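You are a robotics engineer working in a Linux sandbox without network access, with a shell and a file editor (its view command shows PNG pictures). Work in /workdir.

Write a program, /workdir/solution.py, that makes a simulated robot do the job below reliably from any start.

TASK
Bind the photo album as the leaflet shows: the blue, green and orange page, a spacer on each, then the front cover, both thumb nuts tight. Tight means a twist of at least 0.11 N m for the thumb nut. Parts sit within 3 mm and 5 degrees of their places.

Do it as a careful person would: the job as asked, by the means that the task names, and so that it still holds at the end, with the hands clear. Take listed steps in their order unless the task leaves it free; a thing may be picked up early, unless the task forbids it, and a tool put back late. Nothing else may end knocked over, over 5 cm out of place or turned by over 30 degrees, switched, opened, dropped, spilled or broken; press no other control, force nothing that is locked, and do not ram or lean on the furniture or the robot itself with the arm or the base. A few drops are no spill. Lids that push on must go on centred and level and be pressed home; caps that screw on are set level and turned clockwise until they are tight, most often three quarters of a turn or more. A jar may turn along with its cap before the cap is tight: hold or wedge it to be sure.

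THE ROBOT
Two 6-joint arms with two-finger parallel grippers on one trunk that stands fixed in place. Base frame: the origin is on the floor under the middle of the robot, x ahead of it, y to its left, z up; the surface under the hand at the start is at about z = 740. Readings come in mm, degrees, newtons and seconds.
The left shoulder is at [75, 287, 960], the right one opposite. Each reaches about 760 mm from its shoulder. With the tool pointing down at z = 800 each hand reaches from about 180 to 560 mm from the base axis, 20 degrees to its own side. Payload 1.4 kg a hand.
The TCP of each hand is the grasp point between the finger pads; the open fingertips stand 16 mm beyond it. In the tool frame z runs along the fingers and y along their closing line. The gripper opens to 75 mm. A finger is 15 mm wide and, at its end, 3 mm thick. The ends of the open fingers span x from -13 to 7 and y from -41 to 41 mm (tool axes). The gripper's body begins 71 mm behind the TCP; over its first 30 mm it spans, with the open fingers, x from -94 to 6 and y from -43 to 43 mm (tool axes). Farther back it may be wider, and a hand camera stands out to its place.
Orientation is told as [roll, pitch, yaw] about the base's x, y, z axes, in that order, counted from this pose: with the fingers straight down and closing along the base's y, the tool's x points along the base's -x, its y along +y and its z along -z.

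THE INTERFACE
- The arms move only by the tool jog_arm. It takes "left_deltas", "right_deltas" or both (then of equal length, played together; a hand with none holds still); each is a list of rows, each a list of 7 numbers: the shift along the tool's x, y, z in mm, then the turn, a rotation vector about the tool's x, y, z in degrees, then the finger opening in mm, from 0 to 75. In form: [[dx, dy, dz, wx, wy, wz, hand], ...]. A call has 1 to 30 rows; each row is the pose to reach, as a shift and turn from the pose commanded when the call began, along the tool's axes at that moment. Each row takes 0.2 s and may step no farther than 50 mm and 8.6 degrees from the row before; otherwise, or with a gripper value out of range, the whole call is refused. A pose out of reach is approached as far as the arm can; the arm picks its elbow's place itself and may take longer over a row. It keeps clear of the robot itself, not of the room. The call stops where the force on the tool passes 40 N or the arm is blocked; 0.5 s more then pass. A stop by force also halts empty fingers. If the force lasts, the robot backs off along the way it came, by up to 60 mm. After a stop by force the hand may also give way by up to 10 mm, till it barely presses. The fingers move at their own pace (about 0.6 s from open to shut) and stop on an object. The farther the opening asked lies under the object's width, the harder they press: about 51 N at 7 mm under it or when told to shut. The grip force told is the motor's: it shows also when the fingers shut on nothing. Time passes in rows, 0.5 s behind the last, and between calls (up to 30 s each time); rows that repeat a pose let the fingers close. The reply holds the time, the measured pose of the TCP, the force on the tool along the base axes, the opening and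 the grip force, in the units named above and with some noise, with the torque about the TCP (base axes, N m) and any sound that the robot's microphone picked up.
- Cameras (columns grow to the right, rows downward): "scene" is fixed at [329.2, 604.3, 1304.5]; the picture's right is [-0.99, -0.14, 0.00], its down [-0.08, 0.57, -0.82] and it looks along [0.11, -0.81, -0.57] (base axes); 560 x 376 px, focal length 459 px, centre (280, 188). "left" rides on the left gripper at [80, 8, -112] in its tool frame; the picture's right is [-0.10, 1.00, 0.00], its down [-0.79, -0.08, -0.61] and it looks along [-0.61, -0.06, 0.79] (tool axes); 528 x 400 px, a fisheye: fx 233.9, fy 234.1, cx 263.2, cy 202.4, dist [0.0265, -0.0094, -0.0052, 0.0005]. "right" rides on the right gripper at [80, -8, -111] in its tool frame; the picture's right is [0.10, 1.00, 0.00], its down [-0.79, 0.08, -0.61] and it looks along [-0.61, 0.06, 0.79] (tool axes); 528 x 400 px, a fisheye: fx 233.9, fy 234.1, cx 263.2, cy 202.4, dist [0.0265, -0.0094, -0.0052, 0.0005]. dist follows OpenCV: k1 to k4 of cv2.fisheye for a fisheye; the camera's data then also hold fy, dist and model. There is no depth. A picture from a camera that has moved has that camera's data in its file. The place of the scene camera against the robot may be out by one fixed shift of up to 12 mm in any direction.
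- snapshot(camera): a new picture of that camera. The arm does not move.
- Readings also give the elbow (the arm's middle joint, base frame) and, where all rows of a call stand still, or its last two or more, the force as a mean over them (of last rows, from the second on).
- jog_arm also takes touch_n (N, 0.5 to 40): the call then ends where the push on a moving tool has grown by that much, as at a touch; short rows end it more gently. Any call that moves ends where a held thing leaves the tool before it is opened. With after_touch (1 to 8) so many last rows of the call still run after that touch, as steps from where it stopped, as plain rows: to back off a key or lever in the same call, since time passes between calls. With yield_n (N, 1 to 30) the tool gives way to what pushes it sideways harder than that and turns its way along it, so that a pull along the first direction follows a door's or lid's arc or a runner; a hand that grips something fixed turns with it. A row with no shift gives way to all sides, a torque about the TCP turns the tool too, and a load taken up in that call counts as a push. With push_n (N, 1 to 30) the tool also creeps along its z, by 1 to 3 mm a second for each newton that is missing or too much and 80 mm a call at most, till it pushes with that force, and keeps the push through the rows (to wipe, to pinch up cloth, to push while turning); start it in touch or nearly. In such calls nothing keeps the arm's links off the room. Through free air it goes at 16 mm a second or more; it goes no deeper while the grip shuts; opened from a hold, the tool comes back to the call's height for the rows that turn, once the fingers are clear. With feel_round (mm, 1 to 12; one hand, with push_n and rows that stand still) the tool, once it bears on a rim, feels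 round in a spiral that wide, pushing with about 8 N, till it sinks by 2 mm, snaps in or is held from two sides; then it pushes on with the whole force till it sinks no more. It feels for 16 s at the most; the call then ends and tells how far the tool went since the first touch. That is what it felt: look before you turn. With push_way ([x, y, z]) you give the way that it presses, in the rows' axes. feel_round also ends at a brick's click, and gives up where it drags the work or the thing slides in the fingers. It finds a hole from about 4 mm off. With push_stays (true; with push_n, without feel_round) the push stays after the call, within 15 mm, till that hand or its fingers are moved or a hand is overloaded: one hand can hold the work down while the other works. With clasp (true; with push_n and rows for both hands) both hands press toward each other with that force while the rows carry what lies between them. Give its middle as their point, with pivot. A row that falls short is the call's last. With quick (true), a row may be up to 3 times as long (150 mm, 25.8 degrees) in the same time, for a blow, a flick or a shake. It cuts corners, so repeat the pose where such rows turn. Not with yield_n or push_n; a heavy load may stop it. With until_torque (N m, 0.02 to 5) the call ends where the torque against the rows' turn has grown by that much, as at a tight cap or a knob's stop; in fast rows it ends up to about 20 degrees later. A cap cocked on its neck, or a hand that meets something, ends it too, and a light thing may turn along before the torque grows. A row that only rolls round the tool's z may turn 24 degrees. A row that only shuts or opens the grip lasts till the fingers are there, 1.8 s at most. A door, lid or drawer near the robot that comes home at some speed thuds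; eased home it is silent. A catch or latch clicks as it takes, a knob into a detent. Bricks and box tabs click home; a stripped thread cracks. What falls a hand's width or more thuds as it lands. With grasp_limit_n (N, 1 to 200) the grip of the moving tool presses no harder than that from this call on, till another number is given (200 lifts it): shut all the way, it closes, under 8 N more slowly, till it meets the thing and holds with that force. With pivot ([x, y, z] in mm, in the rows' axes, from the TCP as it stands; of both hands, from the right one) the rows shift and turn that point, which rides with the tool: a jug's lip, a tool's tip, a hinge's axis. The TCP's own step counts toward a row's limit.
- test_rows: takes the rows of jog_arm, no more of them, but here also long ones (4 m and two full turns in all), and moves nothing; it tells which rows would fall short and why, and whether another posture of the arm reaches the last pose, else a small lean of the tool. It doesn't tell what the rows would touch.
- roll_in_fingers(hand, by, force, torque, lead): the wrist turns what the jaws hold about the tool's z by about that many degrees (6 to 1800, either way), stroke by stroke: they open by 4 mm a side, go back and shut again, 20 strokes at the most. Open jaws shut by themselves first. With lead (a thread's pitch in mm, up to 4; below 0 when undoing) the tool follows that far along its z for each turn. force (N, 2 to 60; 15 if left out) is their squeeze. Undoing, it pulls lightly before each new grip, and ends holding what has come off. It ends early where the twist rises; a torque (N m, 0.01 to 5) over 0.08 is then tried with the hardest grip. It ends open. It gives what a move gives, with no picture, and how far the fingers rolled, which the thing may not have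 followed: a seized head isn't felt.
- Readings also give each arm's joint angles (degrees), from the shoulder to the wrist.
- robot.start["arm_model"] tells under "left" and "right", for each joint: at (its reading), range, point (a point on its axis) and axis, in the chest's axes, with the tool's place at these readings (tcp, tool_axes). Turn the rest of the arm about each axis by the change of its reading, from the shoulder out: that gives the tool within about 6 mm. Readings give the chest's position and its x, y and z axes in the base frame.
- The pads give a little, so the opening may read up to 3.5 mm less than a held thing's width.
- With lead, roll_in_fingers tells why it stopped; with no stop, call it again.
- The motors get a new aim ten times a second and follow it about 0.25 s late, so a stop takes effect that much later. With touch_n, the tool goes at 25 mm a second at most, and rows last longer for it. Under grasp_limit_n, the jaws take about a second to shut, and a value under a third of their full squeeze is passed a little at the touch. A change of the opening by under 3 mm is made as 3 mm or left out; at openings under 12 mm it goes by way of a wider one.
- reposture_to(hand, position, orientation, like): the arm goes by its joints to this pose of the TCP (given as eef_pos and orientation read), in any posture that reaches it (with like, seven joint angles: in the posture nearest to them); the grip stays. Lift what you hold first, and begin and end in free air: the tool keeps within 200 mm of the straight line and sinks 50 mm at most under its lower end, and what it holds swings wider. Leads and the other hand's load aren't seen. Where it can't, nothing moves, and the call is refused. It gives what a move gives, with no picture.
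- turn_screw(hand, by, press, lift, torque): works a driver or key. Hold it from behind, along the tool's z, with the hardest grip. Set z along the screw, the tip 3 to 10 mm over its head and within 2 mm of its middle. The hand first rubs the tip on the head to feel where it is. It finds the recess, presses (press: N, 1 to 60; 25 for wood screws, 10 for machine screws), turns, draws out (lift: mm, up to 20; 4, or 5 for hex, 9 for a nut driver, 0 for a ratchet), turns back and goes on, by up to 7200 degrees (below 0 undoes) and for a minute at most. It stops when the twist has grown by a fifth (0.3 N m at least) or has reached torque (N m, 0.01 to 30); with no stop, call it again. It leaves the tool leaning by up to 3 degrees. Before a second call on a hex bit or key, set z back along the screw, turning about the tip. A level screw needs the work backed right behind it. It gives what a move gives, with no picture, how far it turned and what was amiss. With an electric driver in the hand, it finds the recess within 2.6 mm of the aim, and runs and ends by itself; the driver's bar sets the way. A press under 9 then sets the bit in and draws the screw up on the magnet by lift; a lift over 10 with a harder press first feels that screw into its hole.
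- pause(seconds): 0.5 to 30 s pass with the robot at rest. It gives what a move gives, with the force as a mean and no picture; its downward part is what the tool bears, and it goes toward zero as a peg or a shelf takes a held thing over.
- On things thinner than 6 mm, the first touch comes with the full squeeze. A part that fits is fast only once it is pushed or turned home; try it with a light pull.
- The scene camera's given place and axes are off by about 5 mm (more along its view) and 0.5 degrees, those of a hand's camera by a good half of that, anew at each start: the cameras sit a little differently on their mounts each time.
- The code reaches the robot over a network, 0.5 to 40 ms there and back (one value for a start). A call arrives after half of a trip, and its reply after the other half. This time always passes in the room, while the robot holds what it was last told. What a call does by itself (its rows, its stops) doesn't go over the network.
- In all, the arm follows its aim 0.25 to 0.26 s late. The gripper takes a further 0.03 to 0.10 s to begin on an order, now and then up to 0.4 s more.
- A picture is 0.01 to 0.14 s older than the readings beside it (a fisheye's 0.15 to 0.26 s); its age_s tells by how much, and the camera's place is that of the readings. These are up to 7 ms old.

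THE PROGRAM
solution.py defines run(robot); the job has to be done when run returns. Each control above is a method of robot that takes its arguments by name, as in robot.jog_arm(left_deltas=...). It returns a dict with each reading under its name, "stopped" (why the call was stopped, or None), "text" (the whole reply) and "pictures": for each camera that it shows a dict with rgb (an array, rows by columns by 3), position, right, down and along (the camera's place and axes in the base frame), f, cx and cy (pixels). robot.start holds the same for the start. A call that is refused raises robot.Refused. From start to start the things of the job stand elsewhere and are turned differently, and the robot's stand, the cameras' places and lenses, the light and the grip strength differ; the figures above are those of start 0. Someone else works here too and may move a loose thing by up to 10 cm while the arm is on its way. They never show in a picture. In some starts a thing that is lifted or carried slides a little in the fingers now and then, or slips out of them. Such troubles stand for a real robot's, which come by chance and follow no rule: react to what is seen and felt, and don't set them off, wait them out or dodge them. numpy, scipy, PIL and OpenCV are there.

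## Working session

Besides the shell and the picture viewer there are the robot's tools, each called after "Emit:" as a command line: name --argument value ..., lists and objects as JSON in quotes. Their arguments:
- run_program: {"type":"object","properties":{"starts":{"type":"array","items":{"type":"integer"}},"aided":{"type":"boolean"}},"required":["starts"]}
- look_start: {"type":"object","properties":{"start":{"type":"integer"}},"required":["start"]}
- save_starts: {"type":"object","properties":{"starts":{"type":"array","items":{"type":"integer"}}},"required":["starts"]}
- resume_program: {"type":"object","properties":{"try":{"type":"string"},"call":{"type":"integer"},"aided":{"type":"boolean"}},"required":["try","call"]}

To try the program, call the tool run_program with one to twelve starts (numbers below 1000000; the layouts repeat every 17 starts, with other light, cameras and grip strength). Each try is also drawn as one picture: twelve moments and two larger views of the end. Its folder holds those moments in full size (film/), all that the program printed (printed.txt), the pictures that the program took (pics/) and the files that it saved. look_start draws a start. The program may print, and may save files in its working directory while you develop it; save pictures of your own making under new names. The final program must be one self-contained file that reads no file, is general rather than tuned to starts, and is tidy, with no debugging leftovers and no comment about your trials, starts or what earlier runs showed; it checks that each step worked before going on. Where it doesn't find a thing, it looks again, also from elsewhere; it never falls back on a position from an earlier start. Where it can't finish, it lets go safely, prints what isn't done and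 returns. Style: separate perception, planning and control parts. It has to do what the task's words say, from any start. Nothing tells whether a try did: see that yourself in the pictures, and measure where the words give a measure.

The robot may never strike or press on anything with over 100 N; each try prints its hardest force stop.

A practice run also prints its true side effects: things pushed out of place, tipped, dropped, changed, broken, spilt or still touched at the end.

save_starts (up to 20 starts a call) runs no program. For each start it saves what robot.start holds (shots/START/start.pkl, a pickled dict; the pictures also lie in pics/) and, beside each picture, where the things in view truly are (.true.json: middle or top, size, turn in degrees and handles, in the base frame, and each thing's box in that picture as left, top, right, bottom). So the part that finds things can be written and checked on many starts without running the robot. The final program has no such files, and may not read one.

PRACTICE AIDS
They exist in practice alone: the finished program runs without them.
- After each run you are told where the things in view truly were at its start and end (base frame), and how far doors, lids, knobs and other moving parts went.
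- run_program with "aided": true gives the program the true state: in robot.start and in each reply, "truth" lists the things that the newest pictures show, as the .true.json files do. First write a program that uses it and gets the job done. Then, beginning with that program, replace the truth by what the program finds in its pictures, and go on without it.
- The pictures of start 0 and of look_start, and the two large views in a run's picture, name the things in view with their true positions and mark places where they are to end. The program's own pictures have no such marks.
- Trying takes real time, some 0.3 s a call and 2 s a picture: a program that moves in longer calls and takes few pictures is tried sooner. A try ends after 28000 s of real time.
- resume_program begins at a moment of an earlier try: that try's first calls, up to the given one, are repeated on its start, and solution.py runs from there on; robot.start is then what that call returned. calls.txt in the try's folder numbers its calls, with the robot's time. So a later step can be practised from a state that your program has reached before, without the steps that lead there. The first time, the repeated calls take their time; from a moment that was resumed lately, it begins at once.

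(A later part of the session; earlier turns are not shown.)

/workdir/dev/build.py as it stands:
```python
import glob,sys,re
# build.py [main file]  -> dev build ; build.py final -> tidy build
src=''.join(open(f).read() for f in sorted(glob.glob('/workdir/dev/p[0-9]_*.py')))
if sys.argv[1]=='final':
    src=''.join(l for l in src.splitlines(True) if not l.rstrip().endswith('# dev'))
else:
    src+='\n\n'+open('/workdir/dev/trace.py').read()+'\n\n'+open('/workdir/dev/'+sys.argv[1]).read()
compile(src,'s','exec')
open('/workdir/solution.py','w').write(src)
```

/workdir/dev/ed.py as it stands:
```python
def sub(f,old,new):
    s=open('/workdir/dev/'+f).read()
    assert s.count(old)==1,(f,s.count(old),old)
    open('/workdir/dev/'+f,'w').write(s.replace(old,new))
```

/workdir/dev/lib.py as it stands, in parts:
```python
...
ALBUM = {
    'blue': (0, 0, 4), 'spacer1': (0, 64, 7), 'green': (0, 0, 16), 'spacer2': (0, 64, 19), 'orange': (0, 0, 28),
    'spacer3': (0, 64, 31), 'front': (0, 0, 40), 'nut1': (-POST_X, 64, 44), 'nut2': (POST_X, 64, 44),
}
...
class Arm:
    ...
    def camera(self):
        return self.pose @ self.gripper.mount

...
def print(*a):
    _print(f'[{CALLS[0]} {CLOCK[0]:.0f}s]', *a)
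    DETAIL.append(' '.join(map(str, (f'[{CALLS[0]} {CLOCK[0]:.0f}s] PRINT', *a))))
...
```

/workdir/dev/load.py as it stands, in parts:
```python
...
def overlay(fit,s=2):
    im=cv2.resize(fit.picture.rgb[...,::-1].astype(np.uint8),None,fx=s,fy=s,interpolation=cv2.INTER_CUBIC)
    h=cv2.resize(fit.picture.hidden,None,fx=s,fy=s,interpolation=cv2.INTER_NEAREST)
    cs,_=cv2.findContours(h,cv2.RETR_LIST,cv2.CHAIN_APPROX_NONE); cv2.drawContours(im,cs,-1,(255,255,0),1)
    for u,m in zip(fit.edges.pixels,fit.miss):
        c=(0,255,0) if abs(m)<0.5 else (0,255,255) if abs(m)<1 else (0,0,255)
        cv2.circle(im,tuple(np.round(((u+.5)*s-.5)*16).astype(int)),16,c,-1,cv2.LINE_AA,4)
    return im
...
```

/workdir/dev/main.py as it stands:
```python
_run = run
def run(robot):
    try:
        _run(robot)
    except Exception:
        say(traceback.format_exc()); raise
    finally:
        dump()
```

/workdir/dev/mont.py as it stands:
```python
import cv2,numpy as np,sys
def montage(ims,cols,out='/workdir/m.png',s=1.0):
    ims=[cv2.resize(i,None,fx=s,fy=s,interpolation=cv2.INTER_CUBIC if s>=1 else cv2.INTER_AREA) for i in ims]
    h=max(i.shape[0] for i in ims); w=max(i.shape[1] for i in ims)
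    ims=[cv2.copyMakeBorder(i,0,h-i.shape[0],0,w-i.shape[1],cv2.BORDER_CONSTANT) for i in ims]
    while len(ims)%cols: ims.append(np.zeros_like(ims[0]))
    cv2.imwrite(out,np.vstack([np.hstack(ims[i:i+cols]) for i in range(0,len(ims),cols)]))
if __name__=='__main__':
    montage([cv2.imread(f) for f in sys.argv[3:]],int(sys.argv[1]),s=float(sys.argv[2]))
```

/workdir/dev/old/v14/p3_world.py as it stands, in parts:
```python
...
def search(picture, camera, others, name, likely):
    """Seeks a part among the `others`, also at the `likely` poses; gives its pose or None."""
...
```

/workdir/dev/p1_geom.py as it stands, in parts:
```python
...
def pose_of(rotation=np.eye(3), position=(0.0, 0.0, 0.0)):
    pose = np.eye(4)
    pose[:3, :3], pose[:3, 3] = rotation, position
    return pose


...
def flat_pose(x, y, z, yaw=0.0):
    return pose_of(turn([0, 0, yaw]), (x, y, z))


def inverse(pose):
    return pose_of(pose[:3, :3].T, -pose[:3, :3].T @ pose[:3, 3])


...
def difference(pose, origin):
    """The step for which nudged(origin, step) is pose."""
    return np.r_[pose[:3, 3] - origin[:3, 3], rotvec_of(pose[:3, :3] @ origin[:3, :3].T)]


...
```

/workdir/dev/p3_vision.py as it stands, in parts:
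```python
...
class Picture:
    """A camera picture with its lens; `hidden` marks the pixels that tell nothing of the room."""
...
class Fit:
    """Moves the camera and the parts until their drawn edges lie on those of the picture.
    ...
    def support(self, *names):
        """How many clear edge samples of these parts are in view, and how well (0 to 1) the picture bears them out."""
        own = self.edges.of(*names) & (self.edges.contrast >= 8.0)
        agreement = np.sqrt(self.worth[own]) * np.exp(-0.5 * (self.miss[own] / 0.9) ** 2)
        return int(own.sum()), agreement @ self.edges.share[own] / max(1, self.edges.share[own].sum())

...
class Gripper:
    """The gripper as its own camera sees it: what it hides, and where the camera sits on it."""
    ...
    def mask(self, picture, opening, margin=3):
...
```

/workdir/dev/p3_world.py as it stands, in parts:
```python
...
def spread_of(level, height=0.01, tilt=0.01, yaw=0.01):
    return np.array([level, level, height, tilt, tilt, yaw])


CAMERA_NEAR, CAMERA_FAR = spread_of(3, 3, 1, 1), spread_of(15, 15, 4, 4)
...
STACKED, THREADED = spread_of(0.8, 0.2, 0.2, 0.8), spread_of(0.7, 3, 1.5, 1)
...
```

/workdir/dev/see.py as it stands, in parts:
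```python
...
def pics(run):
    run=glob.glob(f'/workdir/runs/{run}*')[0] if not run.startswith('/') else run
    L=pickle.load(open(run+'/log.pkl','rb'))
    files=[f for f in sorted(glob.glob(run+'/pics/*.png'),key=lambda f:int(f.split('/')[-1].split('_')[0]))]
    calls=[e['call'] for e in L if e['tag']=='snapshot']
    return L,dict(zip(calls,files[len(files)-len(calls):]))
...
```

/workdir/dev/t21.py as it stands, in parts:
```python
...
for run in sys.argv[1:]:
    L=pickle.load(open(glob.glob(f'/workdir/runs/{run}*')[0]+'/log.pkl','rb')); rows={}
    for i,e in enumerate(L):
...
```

```bash
cd /workdir/runs/023_start405 && ls pics | grep png | tr '\n' ' ' | cut -c1-600; echo; python - <<'E'
import glob,json
calls=[l.split() for l in open('calls.txt') if l.strip()]
snaps=[(c[0],c[1]) for c in calls if c[3]=='snapshot']
files=sorted(glob.glob('pics/*.png'),key=lambda f:int(f.split('/')[-1].split('_')[0]))
print(len(snaps),len(files))
for (c,t),f in list(zip(snaps,files[len(files)-len(snaps):]))[:110]:
    d=json.load(open(f[:-4]+'.json')); print(c,t,f[5:-4],[round(x) for x in d['position']],end=' | ')
E
```

```text
000_left.png 000_right.png 000_scene.png 004_left.png 008_left.png 010_left.png 012_left.png 013_left.png 017_right.png 021_right.png 023_right.png 025_right.png 026_right.png 032_left.png 035_left.png 037_left.png 041_left.png 043_left.png 046_left.png 052_left.png 056_left.png 060_right.png 062_right.png 065_right.png 069_right.png 071_right.png 074_right.png 076_right.png 082_right.png 086_right.png 090_left.png 093_left.png 095_left.png 097_left.png 101_left.png 104_left.png 106_left.png 108_left.png 111_left.png 114_left.png 117_left.png 121_right.png 123_right.png 126_right.png 128_right

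199 202
3 9.1 004_left [154, 52, 1037] | 6 12.5 008_left [173, 40, 942] | 8 13.7 010_left [172, 41, 940] | 10 14.9 012_left [172, 41, 940] | 11 15.1 013_left [172, 41, 940] | 14 24.1 017_right [156, 16, 1032] | 17 27.4 021_right [169, 26, 937] | 19 28.6 023_right [170, 26, 937] | 21 29.8 025_right [169, 26, 936] | 22 30.0 026_right [169, 26, 936] | 26 45.8 032_left [353, 30, 901] | 28 50.0 035_left [355, 30, 876] | 30 51.6 037_left [355, 30, 877] | 33 60.1 041_left [206, 0, 931] | 35 64.2 043_left [207, 31, 926] | 37 67.2 046_left [207, 30, 917] | 42 75.6 052_left [208, 30, 874] | 45 80.2 056_left [210, 30, 951] | 48 91.0 060_right [219, -107, 891] | 50 94.9 062_right [216, -107, 864] | 52 96.5 065_right [216, -108, 865] | 55 105.2 069_right [212, 62, 927] | 57 109.9 071_right [215, 91, 922] | 59 114.2 074_right [214, 93, 923] | 61 116.9 076_right [215, 92, 915] | 66 124.8 082_right [214, 92, 875] | 69 128.9 086_right [214, 91, 952] | 72 137.5 090_left [341, 256, 1003] | 74 154.3 093_left [370, 236, 910] | 76 158.3 095_left [370, 236, 886] | 78 159.8 097_left [370, 237, 887] | 81 168.8 101_left [219, 1, 939] | 83 172.9 104_left [220, 32, 936] | 85 175.9 106_left [222, 33, 928] | 87 178.3 108_left [222, 33, 924] | 89 184.3 111_left [221, 33, 920] | 92 189.0 114_left [222, 33, 897] | 95 192.9 117_left [223, 32, 963] | 98 203.4 121_right [217, -158, 890] | 100 207.2 123_right [218, -160, 866] | 102 211.1 126_right [218, -158, 865] | 104 212.8 128_right [217, -158, 865] | 107 221.8 131_right [214, 63, 930] | 109 226.5 134_right [215, 93, 924] | 111 229.3 136_right [214, 93, 916] | 113 231.9 138_right [215, 93, 912] | 115 237.9 140_right [214, 94, 910] | 118 242.4 144_right [213, 94, 887] | 121 246.3 147_right [214, 93, 952] | 124 257.8 151_left [233, 275, 913] | 126 261.4 153_left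 [234, 275, 888] | 128 265.2 155_left [232, 276, 886] | 130 267.3 157_left [232, 276, 886] | 133 275.8 161_left [232, 40, 940] | 135 280.1 163_left [233, 71, 934] | 137 284.3 165_left [234, 69, 935] | 139 288.2 167_left [233, 70, 935] | 141 292.3 170_left [234, 71, 934] | 143 295.1 172_left [234, 71, 927] | 145 297.4 174_left [234, 71, 923] | 147 303.4 176_left [234, 71, 919] | 149 306.4 178_left [234, 71, 907] | 152 310.1 182_left [235, 70, 960] | 155 320.6 185_right [219, -208, 891] | 157 324.3 188_right [219, -210, 864] | 159 325.9 190_right [218, -211, 864] | 162 335.0 193_right [216, 61, 930] | 164 339.7 195_right [215, 94, 923] | 166 342.5 198_right [214, 93, 914] | 168 345.0 200_right [214, 93, 912] | 170 350.9 202_right [214, 95, 910] | 172 353.5 204_right [215, 93, 899] | 175 357.2 207_right [214, 93, 950] | 177 361.3 210_right [338, -172, 1002] | 179 386.2 213_right [386, -130, 911] | 181 390.2 215_right [387, -131, 885] | 183 392.3 217_right [387, -131, 885] | 186 401.0 220_right [412, -77, 893] | 190 406.9 225_right [411, -78, 960] | 193 419.2 228_right [505, -202, 913] | 195 423.4 230_right [505, -203, 893] | 197 427.8 232_right [507, -202, 892] | 199 429.4 235_right [507, -202, 892] | 203 442.4 239_right [243, -13, 939] | 205 446.9 241_right [243, 19, 934] | 207 451.1 243_right [242, 18, 935] | 209 454.0 246_right [242, 18, 933] | 211 460.0 248_right [242, 18, 930] | 213 462.3 250_right [242, 18, 923] | 215 468.4 252_right [241, 20, 922] | 217 469.9 254_right [242, 19, 920] | 220 473.4 257_right [242, 19, 962] | 222 481.4 260_right [223, -185, 895] | 224 485.0 262_right [221, -186, 866] | 226 486.5 264_right [220, -187, 865] | 230 498.6 268_right [246, 29, 929] | 232 503.0 270_right [234, 15, 924] | 234 507.3 273_right [236, 15, 923] | 236 510.2 275_right [236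, 16, 920] | 238 516.2 277_right [236, 16, 921] | 241 522.6 280_right [245, 30, 928] | 243 527.0 282_right [237, 16, 926] | 245 530.0 284_right [237, 16, 924] | 247 535.9 287_right [236, 17, 925] | 250 542.4 290_right [246, 32, 933] | 252 546.9 292_right [238, 18, 927] | 254 551.2 294_right [238, 20, 928] | 256 555.6 296_right [238, 18, 924] | 258 558.1 298_right [238, 18, 924] | 260 564.0 300_right [237, 19, 923] | 
```

```bash
cd /workdir/dev && cat > see2.py <<'E'
# see2.py RUN cols scale call call ...   (pictures by calls.txt numbers; works for final builds)
import sys,glob,json,cv2,numpy as np
sys.path.insert(0,'/workdir/dev')
from mont import montage
def pics(run):
    run=glob.glob(f'/workdir/runs/{run}*')[0]
    calls=[l.split() for l in open(run+'/calls.txt') if l.strip()]
    snaps=[int(c[0]) for c in calls if c[3]=='snapshot']
    files=sorted(glob.glob(run+'/pics/*.png'),key=lambda f:int(f.split('/')[-1].split('_')[0]))
    return dict(zip(snaps,files[len(files)-len(snaps):]))
if __name__=='__main__':
    P=pics(sys.argv[1]); ims=[]
    for c in sys.argv[4:]:
        im=cv2.imread(P[int(c)])[20:330,50:480].copy(); cv2.putText(im,c,(5,15),0,0.5,(0,255,255),1); ims.append(im)
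    montage(ims,int(sys.argv[2]),s=float(sys.argv[3]))
E
python see2.py 023_start405 3 1.1 175 220 230 232 234 236 238 241 250
```

```text
(no output)
```

View /workdir/m.png

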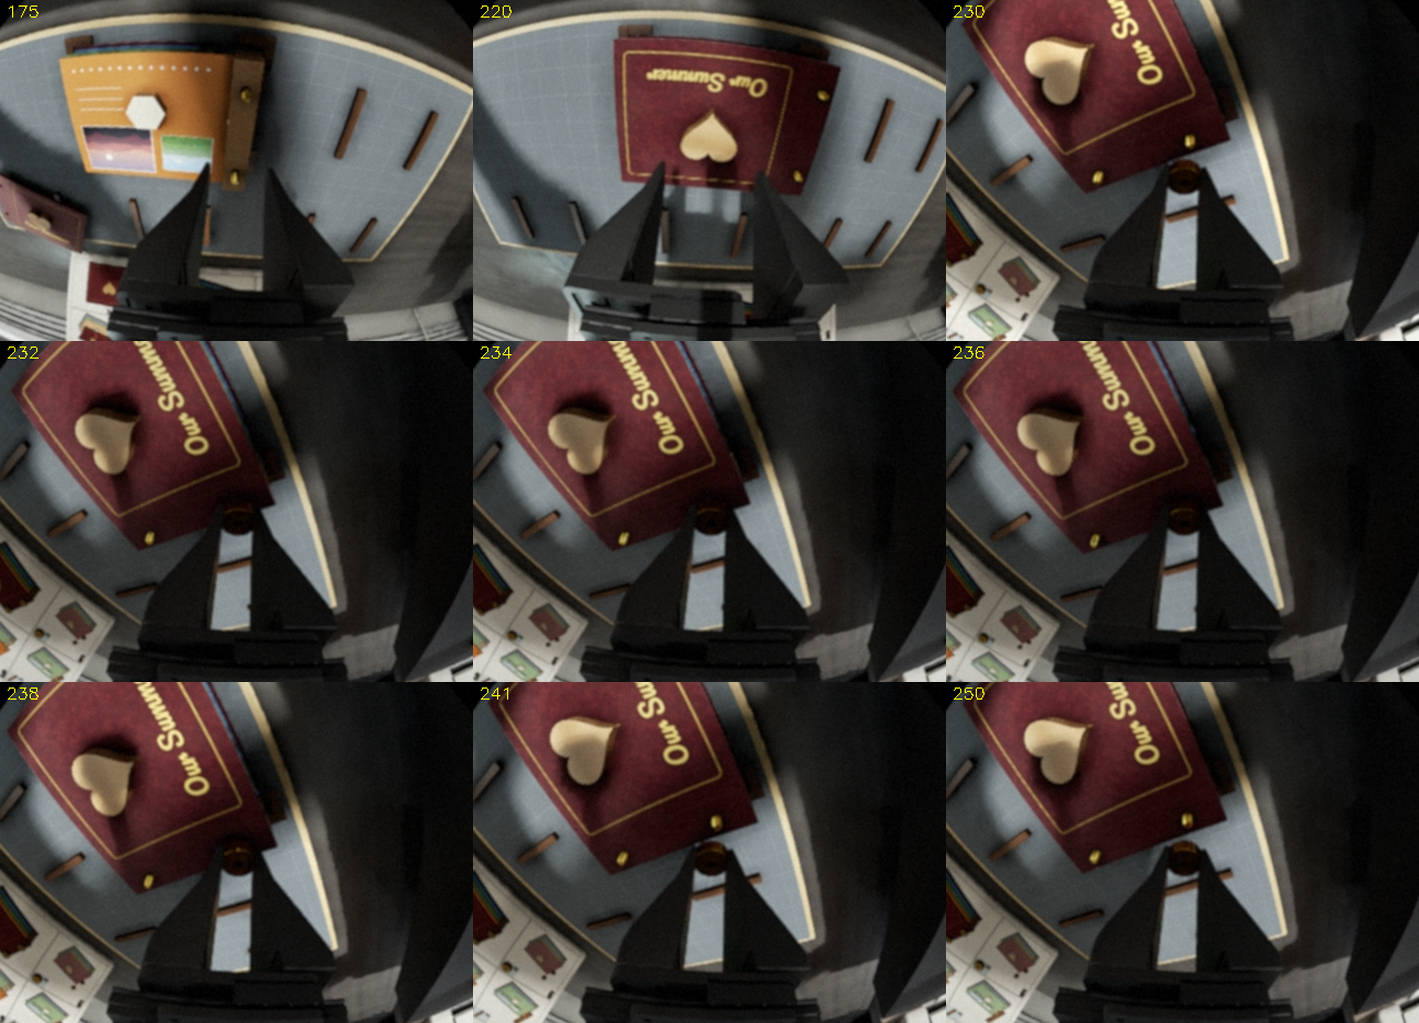

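```bash
cd /workdir/dev && python build.py main.py && sed -n 226,262p ../runs/023_start405/calls.txt | tr '\n' ';'
```

```text
226 486.5 s snapshot;227 489.6 s jog_arm;228 496.2 s jog_arm;229 498.6 s jog_arm;230 498.6 s snapshot;231 502.9 s jog_arm;232 503.0 s snapshot;233 507.2 s jog_arm;234 507.3 s snapshot;235 510.2 s jog_arm;236 510.2 s snapshot;237 516.2 s jog_arm;238 516.2 s snapshot;239 518.2 s jog_arm;240 522.6 s jog_arm;241 522.6 s snapshot;242 527.0 s jog_arm;243 527.0 s snapshot;244 529.9 s jog_arm;245 530.0 s snapshot;246 535.9 s jog_arm;247 535.9 s snapshot;248 538.0 s jog_arm;249 542.4 s jog_arm;250 542.4 s snapshot;251 546.8 s jog_arm;252 546.9 s snapshot;253 551.2 s jog_arm;254 551.2 s snapshot;255 555.5 s jog_arm;256 555.6 s snapshot;257 558.1 s jog_arm;258 558.1 s snapshot;259 564.0 s jog_arm;260 564.0 s snapshot;261 565.3 s jog_arm;262 567.1 s jog_arm;
```

Emit:
run_program --starts '[405]' --aided true

```text
start 405: the program ran to its end; ended at 901 s after 406 calls; force stops 0; side effects: none; picture: runs/024_start405/film.png
truly, at the start (base frame, mm): album page middle [462.0, 30.0, 762.0], turned -90.0 degrees; album spacer middle [314.0, -105.0, 753.0], turned -90.0 degrees; album page middle [462.0, 235.0, 762.0], turned -90.0 degrees; album spacer middle [314.0, -155.0, 753.0], turned -90.0 degrees; album page middle [312.0, 235.0, 762.0], turned -90.0 degrees; album spacer middle [314.0, -205.0, 753.0], turned -90.0 degrees; front cover middle [473.0, -173.0, 763.0], turned 65.0 degrees; thumb nut middle [279.0, -265.0, 755.0], turned -90.0 degrees; thumb nut middle [339.0, -265.0, 755.0], turned -90.0 degrees; back cover middle [314.0, 30.0, 775.0], turned -90.0 degrees; photo album project board middle [384.0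, 20.0, 748.0], turned -90.0 degrees; photo album leaflet middle [671.0, 47.0, 873.0], turned -90.0 degrees
truly, at the end (base frame, mm): album page middle [316.0, 30.0, 759.0], turned -90.0 degrees; album spacer middle [315.0, 93.0, 760.0], turned -91.0 degrees; album page middle [315.0, 30.0, 771.0], turned -90.0 degrees; album spacer middle [316.0, 94.0, 772.0], turned -90.0 degrees; album page middle [316.0, 30.0, 783.0], turned -90.0 degrees; album spacer middle [316.0, 94.0, 784.0], turned -90.0 degrees; front cover middle [315.0, 30.0, 796.0], turned -90.0 degrees; thumb nut middle [282.0, 94.0, 799.0], turned -9.0 degrees; thumb nut middle [348.0, 94.0, 799.0], turned -70.0 degrees; yellow rainbow t-shirt middle [494.0, -499.0, 773.0], its own corners (two of the hem, then the upper outer ends) [[428.0, -502.0, 741.0], [484.0, -504.0, 741.0], [522.0, -597.0, 741.0], [436.0, -421.0, 746.0]], the middle of its top edge [577.0, -505.0, 742.0], 20% lying open; back cover middle [314.0, 30.0, 775.0], turned -91.0 degrees; photo album project board middle [384.0, 20.0, 748.0], turned -90.0 degrees
[165 336s] Trying to put on spacer3: spacer3 is not where it should be
[406 901s] The album is bound.
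```

```bash
cd /workdir/dev && cat load.py; grep -n "put on nut1" -A32 ../runs/024_start405/detail.txt | cut -c1-230 | head -60
```

```text
import glob,sys,types
sys.path.insert(0,'/workdir/dev')
src=''.join(open(f).read() for f in sorted(glob.glob('/workdir/dev/p[0-9]_*.py')))
open('/workdir/dev/lib.py','w').write(src+'\n\n'+open('/workdir/dev/trace.py').read())
from lib import *
from mont import montage
import pickle,time
np.set_printoptions(precision=2,suppress=True,linewidth=170)
def overlay(fit,s=2):
    im=cv2.resize(fit.picture.rgb[...,::-1].astype(np.uint8),None,fx=s,fy=s,interpolation=cv2.INTER_CUBIC)
    h=cv2.resize(fit.picture.hidden,None,fx=s,fy=s,interpolation=cv2.INTER_NEAREST)
    cs,_=cv2.findContours(h,cv2.RETR_LIST,cv2.CHAIN_APPROX_NONE); cv2.drawContours(im,cs,-1,(255,255,0),1)
    for u,m in zip(fit.edges.pixels,fit.miss):
        c=(0,255,0) if abs(m)<0.5 else (0,255,255) if abs(m)<1 else (0,0,255)
        cv2.circle(im,tuple(np.round(((u+.5)*s-.5)*16).astype(int)),16,c,-1,cv2.LINE_AA,4)
    return im
def crude_mask(pic,op=75):
    d=(75-op)*0.78
    cv2.fillPoly(pic.hidden,[np.array([(90+d,275),(192+d,160),(214+d,160),(214+d,270),(312-d,275),(312-d,160),(336-d,160),(430-d,275),(440,400),(90,400)]).astype(np.int32)],1)
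def ortho(pic,cam,pose,x0,x1,y0,y1,z,res):
    X,Y=np.meshgrid(np.arange(x1,x0,-res),np.arange(y1,y0,-res),indexing='ij')
    u=pic.project(apply(inverse(cam)@pose,np.stack([X,Y,X*0+z],-1))).astype(np.float32)
    return cv2.remap(pic.rgb[...,::-1].astype(np.uint8),u[...,0],u[...,1],cv2.INTER_CUBIC)
def ticks(im,x0,x1,y0,y1,res,every=10):
    im=im.copy()
    for x in np.arange(np.ceil(x0/every)*every,x1,every):
        for y in np.arange(np.ceil(y0/every)*every,y1,every):
            cv2.drawMarker(im,(round((y1-y)/res),round((x1-x)/res)),(255,0,255) if x==0 or y==0 else (255,255,0),cv2.MARKER_CROSS,4)
    return im
308:[243 520s] ===== put on nut1
309-[243 520s] carry right 1.72 direct [280.31  98.74 793.  ] 120.73 lean 7.0 heading -59.23 60.73
310-[244 528s]     settled [ 0.03  0.09 -0.55  0.45 -0.05  0.04] sag [ 0.01  0.16  0.46 -0.33 -0.04 -0.01] [ 0.8 -0.8  0. ]
311-[245 528s]   look r cam [ 0.4  0.7  3.6  0.5 -0.1  0. ] room 325 0.73 | nut1 [ 0.2 -0.4 -0.   0.   0.   0. ] [50.    0.74  0.98  0.92] 
312-[245 528s] grasp miss [ 2.45  2.46  4.4   0.57 -0.14  0.03]
313-[246 532s]     settled [ 0.14  0.11 -0.15  0.33  0.13  0.29] sag [ 0.06  0.21  0.4  -0.2   0.01  0.11] [0.7 0.3 0.1]
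314-[247 532s]   look r cam [ 0.8  0.3 -0.3 -0.   0.1  0. ] room 232 0.66 | nut1 [-0.1  0.3 -0.   0.   0.  -0. ] [49.    0.7   0.98  0.93] 
315-[247 532s] grasp miss [ 0.25  0.23 -0.36 -0.17  0.37 -0.14]
316-[248 533s] closed 17.7
317-[249 533s]   look r cam [ 0.1  0.3  0.1 -0.  -0.1 -0.1] room 252 0.63
318-[252 545s]     settled [-0.06 -0.12  0.08 -0.06 -0.21 -0.21] sag [ 0.04  0.16  0.43 -0.23 -0.08  0.02] [-1.3 -3.8  0.3]
319-[253 545s]   look r cam [-0.3 -1.3 -0.6 -0.5  0.3  0.2] room 612 0.66 | back [-0.1 -0.1  0.   0.  -0.  -0. ] [50.    0.6   0.85  0.8 ]  | nut1 [-0.2 -0.1 -0.  -0.   0.   0. ] [28.    0.5   0.92  0.7 ] 
320-[254 550s]     settled [ 0.04 -0.26  0.28 -0.32 -0.   -0.15] sag [ 0.05  0.06  0.54 -0.36 -0.08 -0.04] [0.3 1.3 0.2]
321-[255 550s]   look r cam [ 0.2  0.1 -0.3 -0.3  0.3 -0.1] room 576 0.68 | nut1 [ 0.  0.  0. -0. -0.  0.] [27.    0.3   0.88  0.59] 
322-[255 550s] holes [-0.22 -0.01  2.8 ] slid [ 0.  0.  0. -0. -0.  0.]
323-[257 552s]   look r cam [ 0.3 -0.1  0.4  0.1  0.  -0.1] room 590 0.68 | nut1 [-0.   0.1  0.  -0.  -0.  -0. ] [27.    0.25  0.88  0.56] UNSEEN
324-[257 552s] in [0.42 0.42 1.56]
325-[259 558s]   look r cam [-0.6 -1.  -1.   0.4 -0.1  0.1] room 583 0.7 | nut1 [-0.1 -0.1 -0.  -0.   0.   0. ] [28.    0.34  0.9   0.57] 
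326-[259 558s] in after wiggle [ 0.85  2.42 -1.87]
327-[263 566s]   look r cam [-0.6  1.8 -0.  -0.9 -0.  -0.1] room 765 0.7 | nut1 [ 0.1  0.1  0.7 -0.   0.  -0. ] [49.    0.69  0.97  0.67]  | back [0. 0. 0. 0. 0. 0.] [0.   0.   0.54 0.72] UNSEEN
328-[263 566s] placed [0.06 0.11 4.68]
329-[263 566s] checkpoint
330-[263 566s] ===== tighten nut1
331-[263 566s] turning left 0 45 -135
332-[266 579s]     settled [-0.07  0.08 -0.31  0.25 -0.03  0.2 ] sag [ 0.13  0.14  0.25 -0.17  0.02  0.06] [-0.2  0.1 -0.3]
333-[267 579s]   look l cam [-0.2 -0.3  3.6  0.1  0.2 -0.1] room 715 0.68 | nut1 [-0.   0.1  1.  -0.  -0.   0. ] [49.    0.56  0.97  0.85] 
334-[267 579s] grasp miss [ 0.58 -0.57  4.29  0.07  0.19  0.17]
335-[268 583s]     settled [-0.05 -0.24  0.16 -0.36  0.14  0.  ] sag [ 0.11  0.05  0.31 -0.31  0.08  0.06] [0.5 0.2 0.3]
336-[269 583s]   look l cam [ 0.8  0.3  1.4 -0.3  0.2 -0. ] room 661 0.64 | nut1 [ 0.  -0.  -1.3  0.   0.   0. ] [49.    0.46  0.88  0.59] 
337-[269 583s] grasp miss [ 1.77 -0.32  1.49 -0.4  -0.22  0.01]
338-[270 587s]     settled [ 0.05 -0.01 -0.09  0.18 -0.02  0.07] sag [ 0.13  0.04  0.27 -0.24  0.07  0.09] [-1.3  0.2  0.7]
339-[271 587s]   look l cam [ 0.5  0.7 -0.4  0.  -0.   0.1] room 651 0.64 | nut1 [ 0.  -0.  -1.3  0.   0.   0. ] [49.    0.45  0.9   0.57] 
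340-[271 587s] grasp miss [ 0.21  0.53 -0.    0.03  0.07  0.08]
```

```bash
cd /workdir/dev && export OMP_NUM_THREADS=1 OPENBLAS_NUM_THREADS=1 && cat > t75.py <<'E'
from load import *
import see2, json
P=see2.pics('023_start405')
def data(f):
    d=json.load(open(f[:-4]+'.json')); d['rgb']=cv2.imread(f)[...,::-1]; return d
L=pickle.load(open('/workdir/runs/024_start405/log.pkl','rb'))
looks=[e for e in L if e['tag']=='look' and e['side']=='right']
ref=[e for e in looks if e['call']==253][0]; mount=ref['mount']
g=Gripper(mount)
for c in (230,232,234,236,238,241,243,245,247,250):
    pic=Picture(data(P[c])); g.mask(pic,17.7)
    e=min([e for e in looks if e['call'] in (253,255,257,259)],key=lambda e:abs(e['camera'][0,3]-(ref['camera'][0,3]-246+pic.told_pose[0,3])))
    told=e['pose']
    cam0=pose_of(pic.told_pose[:3,:3],pic.told_pose[:3,3])
    if c==230: corr=ref['camera']@inverse(Picture(data(see2.pics('024_start405')[253])).told_pose)
    cam=corr@cam0
    poses=dict(ref['poses']); poses['nut1']=cam@inverse(ref['camera'])@ref['poses']['nut1']
    album=[n for n in poses if n in ALBUM and 'nut' not in n]
    f=Fit(pic,cam,poses,{'camera':CAMERA_NEAR,**dict.fromkeys(album,STACKED),'front':spread_of(3,3,2,2),'nut1':spread_of(1)},Fit.COARSE,held='nut1')
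    corr=f.camera@inverse(cam0)
    goal=ref['poses']['back']@flat_pose(-33,64,52)
    post=f.poses['front']@flat_pose(-33,64,12)
    print(c,'front',difference(f.poses['front'],ref['poses']['back']@flat_pose(0,0,40)),'nut-goal',(f.poses['nut1']-goal)[:3,3],'nut-post',(f.poses['nut1']-post)[:3,3],np.array(f.support('board')),np.array(f.support('nut1')))
E
python t75.py
```

```text
[0 0s] 230 front [ 0.58  0.61 -0.13  0.26  0.76 -0.14] nut-goal [ 8.69 11.5   8.36] nut-post [ 7.79 10.86  7.76] [346.     0.77] [29.    0.55]
[0 0s] 232 front [ 0.21  1.27 -0.42  0.3   0.74 -0.15] nut-goal [-2.03 -0.37  4.95] nut-post [-2.57 -1.67  4.6 ] [320.     0.76] [28.    0.36]
[0 0s] 234 front [ 0.06  1.22 -1.34  0.31  0.47 -0.12] nut-goal [-0.78 -0.01  3.1 ] nut-post [-1.06 -1.22  3.81] [321.     0.77] [29.    0.29]
[0 0s] 236 front [ 0.13  1.21 -1.61  0.29  0.49 -0.12] nut-goal [-0.85  0.88 -0.02] nut-post [-1.21 -0.33  0.98] [308.     0.76] [29.    0.29]
[0 0s] 238 front [ 0.02  1.29 -1.54  0.32  0.53 -0.16] nut-goal [-0.72  0.94  0.1 ] nut-post [-1.03 -0.37  0.98] [310.     0.77] [28.    0.34]
[0 0s] 241 front [-0.05  1.96  0.58  1.46  0.49 -0.2 ] nut-goal [ 8.07 13.94  8.13] nut-post [ 7.8  12.2   5.64] [351.     0.75] [29.    0.51]
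[0 0s] 243 front [ 0.44  2.29  0.72  1.68  0.64 -0.36] nut-goal [-0.54  0.4   5.78] nut-post [-1.53 -1.72  2.84] [320.     0.76] [28.    0.36]
[0 0s] 245 front [ 0.28  2.33  0.57  1.74  0.59 -0.43] nut-goal [-0.8   0.57  3.87] nut-post [-1.69 -1.61  1.03] [315.     0.75] [29.    0.29]
[0 0s] 247 front [ 0.33  2.48  0.43  1.64  0.52 -0.45] nut-goal [-0.9   0.68  3.74] nut-post [-1.85 -1.69  1.18] [316.     0.76] [29.    0.34]
[0 0s] 250 front [ 1.55  4.63  0.89  1.54  0.41 -0.45] nut-goal [ 8.24 16.15 12.19] nut-post [ 6.09 11.61  9.35] [343.     0.75] [29.    0.59]
```

```bash
cd /workdir/runs && python - <<'E'
import glob,re
import numpy as np
rows=[]
for f in sorted(glob.glob('02[0-4]_*/detail.txt')+glob.glob('01[6-9]_*/detail.txt')):
    cur=None
    for l in open(f):
        m=re.search(r'===== put on (\w+)',l)
        if m: cur=m.group(1)
        if '===== tighten' in l: cur=None
        if cur and cur.startswith('nut'):
            m=re.search(r'\] (holes|in after wiggle|in|placed) \[([^\]]*)\]',l)
            if m: rows.append((f[:12],cur,m.group(1),[float(x) for x in m.group(2).split()]))
out=[];last=None
for f,c,k,v in rows:
    if k=='in': out.append([f,c,last,v])
    elif k in('in after wiggle','placed') and out: out[-1].append((k[:2],v))
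    if k=='holes': last=v
print(len(out),'threadings;',sum(any(isinstance(x,tuple) and x[0]=='in' for x in o) for o in out),'with wiggle')
for o in out:
    if any(isinstance(x,tuple) and x[0]=='in' for x in o): print(*o)
v=np.array([o[3] for o in out]); print(np.percentile(v[:,2],[0,5,25,50,75,95,100]))
E
```

```text
78 threadings; 36 with wiggle
018_start173 nut2 [-0.21, 0.73, 2.1] [-0.54, 0.81, 0.61] ('in', [1.74, 0.27, -2.67]) ('pl', [0.1, 0.01, 2.69])
018_start181 nut1 [0.22, -0.31, 3.61] [0.46, -1.11, 0.37] ('in', [1.85, 0.65, 0.44])
018_start181 nut2 [-0.2, -0.43, 3.33] [0.48, -0.21, 0.61] ('in', [3.24, 1.37, 0.63])
018_start181 nut2 [-0.26, -0.13, 2.77] [-0.05, -0.62, 0.56] ('in', [2.06, 0.34, 0.58])
018_start181 nut2 [-0.32, 0.39, 2.64] [-0.71, 0.08, 0.48] ('in', [-1.01, 1.3, -2.97]) ('pl', [0.03, 0.08, 2.75])
018_start186 nut1 [0.3, -0.3, 1.27] [0.35, 0.66, -1.73] ('in', [0.66, 1.31, -1.81]) ('pl', [0.06, 0.1, 4.41])
018_start186 nut2 [0.44, 0.26, 3.67] [0.77, -0.64, 0.38] ('in', [1.02, 0.99, -3.28]) ('pl', [0.02, -0.01, 5.05])
019_start105 nut1 [-0.56, -0.02, 2.92] [-1.28, 0.42, 0.05] ('in', [0.75, 0.81, -3.79]) ('pl', [0.08, -0.01, 3.56])
019_start174 nut1 [-0.23, -0.08, 4.62] [-0.69, 0.3, -1.45] ('in', [-0.66, 1.32, -0.86])
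019_start174 nut1 [0.15, -0.03, 4.89] [0.14, -0.1, 4.8] ('in', [0.22, -0.35, 4.86])
019_start174 nut1 [0.58, 0.18, 4.67] [0.58, 0.06, 4.81] ('in', [0.74, -0.2, 4.76])
019_start174 nut1 [0.06, -0.19, 3.2] [-0.77, 1.35, 0.04] ('in', [-0.71, 0.86, 0.16])
019_start174 nut2 [-0.39, 0.53, 2.04] [-0.22, 0.55, 1.94] ('in', [1.98, 1.62, 1.99])
019_start174 nut2 [0.07, -0.43, 2.41] [0.27, -0.25, 1.9] ('in', [2.69, 0.31, -1.81]) ('pl', [0.03, -0.02, 7.5])
019_start174 nut2 [-3.73, 0.94, -0.77] [-2.93, 1.1, -1.97] ('in', [-1.87, 0.31, -2.03]) ('pl', [-0.01, -0.01, 4.44])
019_start177 nut2 [-0.55, -0.13, 2.35] [-0.88, -0.05, 0.6] ('in', [1.62, 0.17, -3.03]) ('pl', [0.09, -0.0, 3.72])
021_start204 nut1 [0.58, -0.19, 1.76] [0.66, 0.19, 0.26] ('in', [-0.04, 0.43, -2.17]) ('pl', [-0.08, -0.01, 3.96])
021_start204 nut2 [-0.31, -0.32, 6.03] [-0.35, -0.26, 5.97] ('in', [-0.21, 0.09, 5.92])
021_start205 nut2 [-0.14, -0.24, 2.93] [0.17, -0.31, 0.63] ('in', [2.07, -1.54, 0.7])
021_start205 nut2 [0.39, -0.31, 3.39] [-0.7, 0.43, 0.61] ('in', [2.45, -1.35, 0.77])
021_start205 nut2 [0.13, 0.75, 3.07] [0.98, 0.19, 0.67] ('in', [1.58, -2.0, 0.65])
021_start205 nut2 [0.29, 0.52, 3.85] [1.24, 0.03, 0.37] ('in', [2.54, -1.76, 0.4])
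021_start205 nut2 [-0.05, -0.23, 2.35] [0.53, -0.46, 0.28] ('in', [1.74, -1.33, 0.39])
021_start205 nut2 [-0.43, 0.2, 2.72] [0.24, -0.21, 0.3] ('in', [2.17, -1.82, 0.35])
021_start210 nut2 [0.22, -0.31, 3.47] [0.47, -0.31, 0.66] ('in', [0.64, 0.91, -2.89]) ('pl', [0.09, 0.01, 2.46])
021_start212 nut2 [0.49, -0.49, 2.41] [-0.48, -0.18, 0.57] ('in', [-0.17, -0.13, 0.6])
021_start212 nut2 [-0.24, 0.34, 2.78] [-0.46, 0.22, 0.55] ('in', [1.2, 0.78, -3.04]) ('pl', [0.1, 0.02, 2.96])
022_start303 nut2 [-0.45, -0.24, 1.38] [0.39, 0.14, 0.42] ('in', [1.97, -0.23, 0.43])
022_start305 nut2 [0.8, 0.59, 4.0] [-0.17, -0.68, 0.56] ('in', [0.55, 0.59, -3.1]) ('pl', [0.02, 0.0, 4.45])
022_start306 nut1 [0.16, -0.53, 3.82] [1.1, 0.25, 1.53] ('in', [2.23, 1.13, 1.8])
022_start307 nut1 [0.17, -0.08, 2.5] [0.04, -0.31, 1.2] ('in', [0.65, 1.55, -2.52]) ('pl', [0.05, 0.09, 4.42])
022_start310 nut1 [0.2, 0.38, 3.32] [0.36, 0.28, 0.49] ('in', [0.94, 1.28, -2.99]) ('pl', [0.13, 0.15, 4.37])
022_start311 nut1 [-0.23, -0.17, 1.17] [-0.17, -0.17, 1.2] ('in', [0.35, 1.38, -2.4]) ('pl', [-0.11, -0.11, 3.47])
022_start311 nut2 [0.02, -0.14, 3.0] [0.05, -0.13, 0.51] ('in', [1.04, 0.74, -3.11]) ('pl', [0.09, 0.06, 4.08])
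024_start405 nut1 [-0.22, -0.01, 2.8] [0.42, 0.42, 1.56] ('in', [0.85, 2.42, -1.87]) ('pl', [0.06, 0.11, 4.68])
024_start405 nut2 [-0.15, -0.48, 2.44] [0.01, -0.44, 0.38] ('in', [0.13, 1.34, -3.31]) ('pl', [0.01, 0.0, 4.59])
[-4.06   -3.555  -3.0575 -2.035   0.54    1.906   5.97  ]
```

```bash
cd /workdir/dev && cat > t76.py <<'E'
import see2,cv2,sys,numpy as np
from mont import montage
ims=[]
for run,cs in (('023_start405',(226,230,232,234,236,238,241,243,245,247,250,254)),('024_start405',(249,253,255,257,259,263))):
    P=see2.pics(run)
    for c in cs:
        im=cv2.imread(P[c])[135:215,225:305].astype(np.float32)
        im=np.uint8(255*(im/255).clip(0,1)**0.5)
        im=cv2.resize(im,None,fx=3,fy=3,interpolation=cv2.INTER_CUBIC); cv2.putText(im,run[:3]+' '+str(c),(5,15),0,0.5,(0,255,255),1); ims.append(im)
montage(ims,6,s=1)
E
python t76.py
```

```text
(no output)
```

View /workdir/m.png

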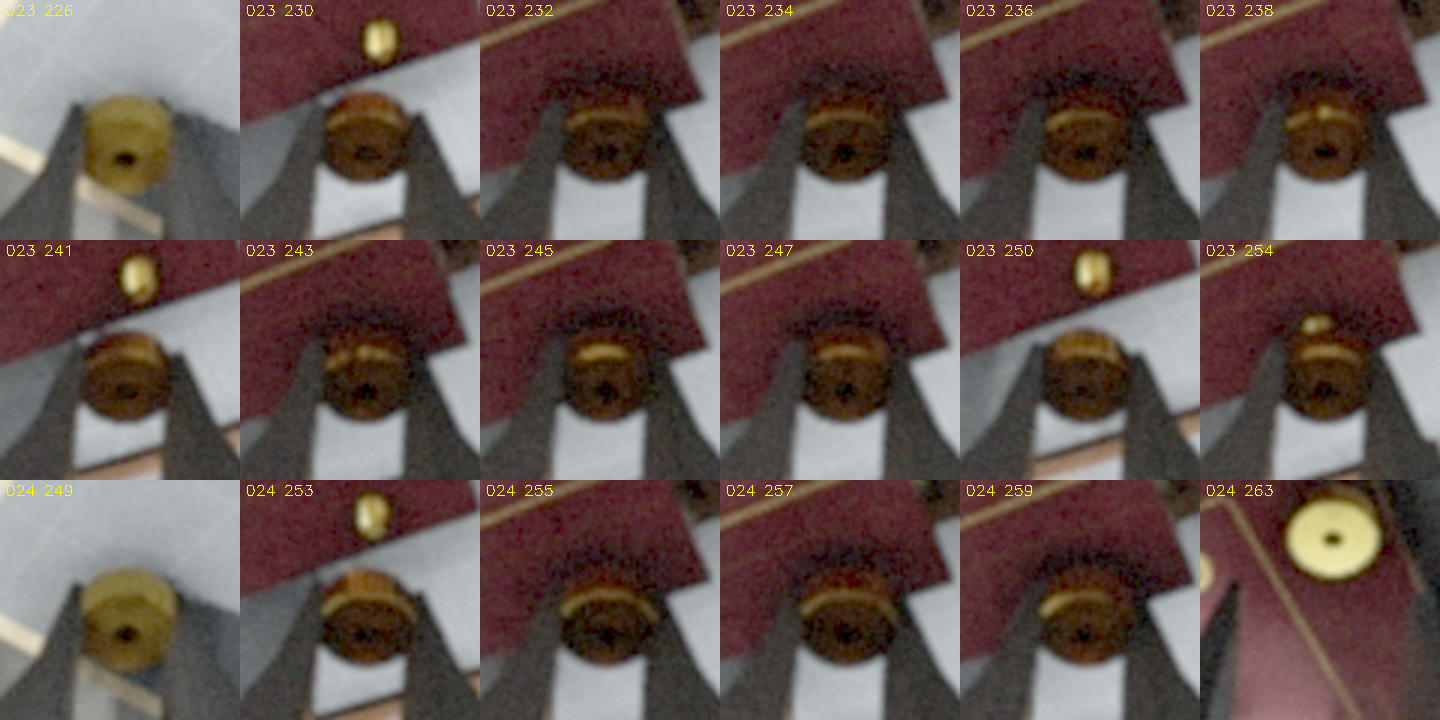

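```bash
cd /workdir/dev && export OMP_NUM_THREADS=1 OPENBLAS_NUM_THREADS=1 && cat > t77.py <<'E'
from load import *
import see2, json
def data(f):
    d=json.load(open(f[:-4]+'.json')); d['rgb']=cv2.imread(f)[...,::-1]; return d
L=pickle.load(open('/workdir/runs/024_start405/log.pkl','rb'))
looks={e['call']:e for e in L if e['tag']=='look' and e['side']=='right'}
g=Gripper(looks[253]['mount'])
P4=see2.pics('024_start405'); P3=see2.pics('023_start405')
ims=[]
for P,c,r,op in ((P3,222,245,38),(P4,245,245,38),(P3,224,247,38),(P4,247,247,38),(P3,226,249,17.7),(P4,249,249,17.7),(P3,230,253,17.7),(P4,253,253,17.7),(P3,232,255,17.7),(P3,234,255,17.7),(P4,255,255,17.7),(P3,236,257,17.7),(P4,257,257,17.7),(P3,238,259,17.7),(P4,259,259,17.7)):
    pic=Picture(data(P[c])); g.mask(pic,op); e=looks[r]
    cam=e['camera']@inverse(Picture(data(P4[r])).told_pose)@pic.told_pose
    poses=dict(e['poses']); held=e['held']
    if held: poses[held]=cam@inverse(e['camera'])@poses[held]
    album=[n for n in poses if n in ALBUM and 'nut' not in n]
    f=Fit(pic,cam,poses,{'camera':CAMERA_NEAR,**dict.fromkeys(album,STACKED),'nut1':spread_of(4 if not held else 1)},Fit.COARSE,held=held)
    tool=f.camera@inverse(g.mount)
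    print(P is P3 and '023' or '024',c,'told',pic.told_pose[:3,3],'fit',f.camera[:3,3],'corr',difference(f.camera,cam),'nut',f.poses['nut1'][:3,3],'in hand',(inverse(tool)@f.poses['nut1'])[:3,3],np.array(f.support('board')))
    if c in (224,247,236,257): ims.append(overlay(f,1.4))
montage(ims,2,s=1)
for e in L:
    if e['tag']=='jog' and 244<=e['call']<=262: print(e['call'],[(t['centre'],t['tilt']) for t in e['reply'].get('truth',[]) if 'nut' in t['name']][:2],e['reply']['right_wrist_force'])
E
python t77.py
```

```text
[0 0s] 023 222 told [ 222.6 -185.2  894.8] fit [ 228.84 -185.57  896.23] corr [ 0.02 -0.45  0.18  0.04  0.04 -0.05] nut [ 282.25 -259.84  749.01] in hand [ 3.04 -3.53 47.59] [244.     0.71]
[0 0s] 024 245 told [ 224.3 -186.3  895.3] fit [ 230.64 -186.35  896.66] corr [ 0.11 -0.13  0.18  0.05  0.05  0.  ] nut [ 282.55 -260.12  749.01] in hand [ 4.69 -3.71 48.03] [249.     0.71]
[0 0s] 023 224 told [ 221.1 -186.5  865.6] fit [ 227.3  -187.09  867.15] corr [-0.03 -0.61 -0.29  0.14  0.05 -0.04] nut [ 282.45 -259.78  749.  ] in hand [ 1.79  0.71 19.45] [174.     0.66]
[0 0s] 024 247 told [ 223.1 -186.8  864.5] fit [ 229.25 -186.68  866.24] corr [-0.04  0.08 -0.03 -0.03 -0.02 -0.01] nut [ 282.43 -259.82  749.  ] in hand [ 2.21 -0.22 18.35] [170.     0.63]
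[0 0s] 023 226 told [ 220.3 -187.1  865.4] fit [ 226.49 -187.02  866.85] corr [-0.11 -0.17 -0.23  0.03 -0.02  0.04] nut [ 282.2  -260.09  749.  ] in hand [ 0.83  0.23 19.11] [189.     0.64]
[0 0s] 024 249 told [ 223.1 -187.2  864.4] fit [ 229.51 -186.79  865.97] corr [ 0.15  0.14 -0.02 -0.04  0.05 -0.03] nut [ 282.03 -258.71  749.  ] in hand [ 2.98  0.29 17.54] [190.     0.64]
[0 0s] 023 230 told [245.5  28.9 929. ] fit [255.18  28.8  928.07] corr [ 0.75 -0.01  0.23 -0.2   0.38  0.03] nut [288.99 110.22 809.75] in hand [ 2.1   0.23 17.67] [347.     0.74]
[0 0s] 024 253 told [243.3  29.7 928.9] fit [252.54  29.82 928.15] corr [ 0.32  0.22  0.37 -0.09  0.07  0.04] nut [287.33 111.3  810.25] in hand [ 2.22  0.19 17.65] [341.     0.74]
[0 0s] 023 232 told [233.8  14.7 923.6] fit [242.79  14.18 922.78] corr [ 0.09 -0.23  0.34  0.05  0.05  0.04] nut [278.48  97.98 806.55] in hand [ 1.91  0.16 17.69] [320.     0.75]
[0 0s] 023 234 told [235.8  14.8 923. ] fit [245.01  14.18 922.15] corr [ 0.33 -0.31  0.38  0.09  0.05  0.06] nut [280.03  98.2  805.82] in hand [ 1.83  0.1  17.7 ] [317.     0.76]
[0 0s] 024 255 told [234.9  16.7 922.2] fit [243.89  16.51 920.97] corr [ 0.14  0.15  0.04 -0.01  0.03  0.01] nut [280.05  98.88 803.81] in hand [ 1.83  0.09 17.7 ] [311.     0.74]
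[0 0s] 023 236 told [236.4  15.9 920.2] fit [245.57  15.62 919.71] corr [-0.15  0.27  0.37  0.02  0.08  0.04] nut [280.03  99.4  803.  ] in hand [ 1.8   0.17 17.7 ] [309.     0.74]
[0 0s] 024 257 told [234.4  16.4 919.6] fit [243.96  15.89 918.91] corr [0.26 0.06 0.12 0.   0.05 0.03] nut [280.69  99.33 802.65] in hand [ 1.79  0.16 17.7 ] [315.     0.74]
[0 0s] 023 238 told [236.4  16.2 920.6] fit [245.47  15.83 919.7 ] corr [ 0.15  1.12  0.45 -0.39  0.13 -0.03] nut [280.02  99.25 802.92] in hand [ 1.97  0.01 17.68] [308.     0.76]
[0 0s] 024 259 told [234.9  18.4 915.8] fit [243.66  17.18 914.36] corr [ 0.01  0.41 -0.08 -0.02 -0.01  0.02] nut [280.8  101.   799.03] in hand [ 2.43  0.01 17.62] [326.     0.74]
[0 0s] 244 [([279.0, -265.0, 755.0], 0), ([339.0, -265.0, 755.0], 0)] [0.8, -0.8, 0.0]
[0 0s] 246 [([279.0, -265.0, 755.0], 0), ([339.0, -265.0, 755.0], 0)] [0.7, 0.3, 0.1]
[0 0s] 248 [([278.0, -264.0, 755.0], 0), ([339.0, -265.0, 755.0], 0)] [0.6, 0.1, 0.9]
[0 0s] 250 [([278.0, -265.0, 838.0], 1), ([339.0, -265.0, 755.0], 0)] [0.3, 0.3, -1.1]
[0 0s] 251 [([289.0, 106.0, 831.0], 1), ([339.0, -265.0, 755.0], 0)] [-2.3, -3.5, -0.8]
[0 0s] 252 [([288.0, 104.0, 814.0], 0), ([339.0, -265.0, 755.0], 0)] [-1.3, -3.8, 0.3]
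[0 0s] 254 [([281.0, 92.0, 808.0], 1), ([339.0, -265.0, 755.0], 0)] [0.3, 1.3, 0.2]
[0 0s] 256 [([281.0, 92.0, 807.0], 1), ([339.0, -265.0, 755.0], 0)] [-1.1, -2.5, 3.5]
[0 0s] 258 [([281.0, 94.0, 804.0], 0), ([339.0, -265.0, 755.0], 0)] [-2.7, -2.2, 0.3]
[0 0s] 260 [([282.0, 95.0, 803.0], 0), ([339.0, -265.0, 755.0], 0)] [0.7, 0.4, 0.4]
[0 0s] 261 [([282.0, 95.0, 803.0], 0), ([339.0, -265.0, 755.0], 0)] [-0.6, 1.2, 0.0]
[0 0s] 262 [([282.0, 95.0, 803.0], 0), ([339.0, -265.0, 755.0], 0)] [0.4, 0.0, -0.8]
```

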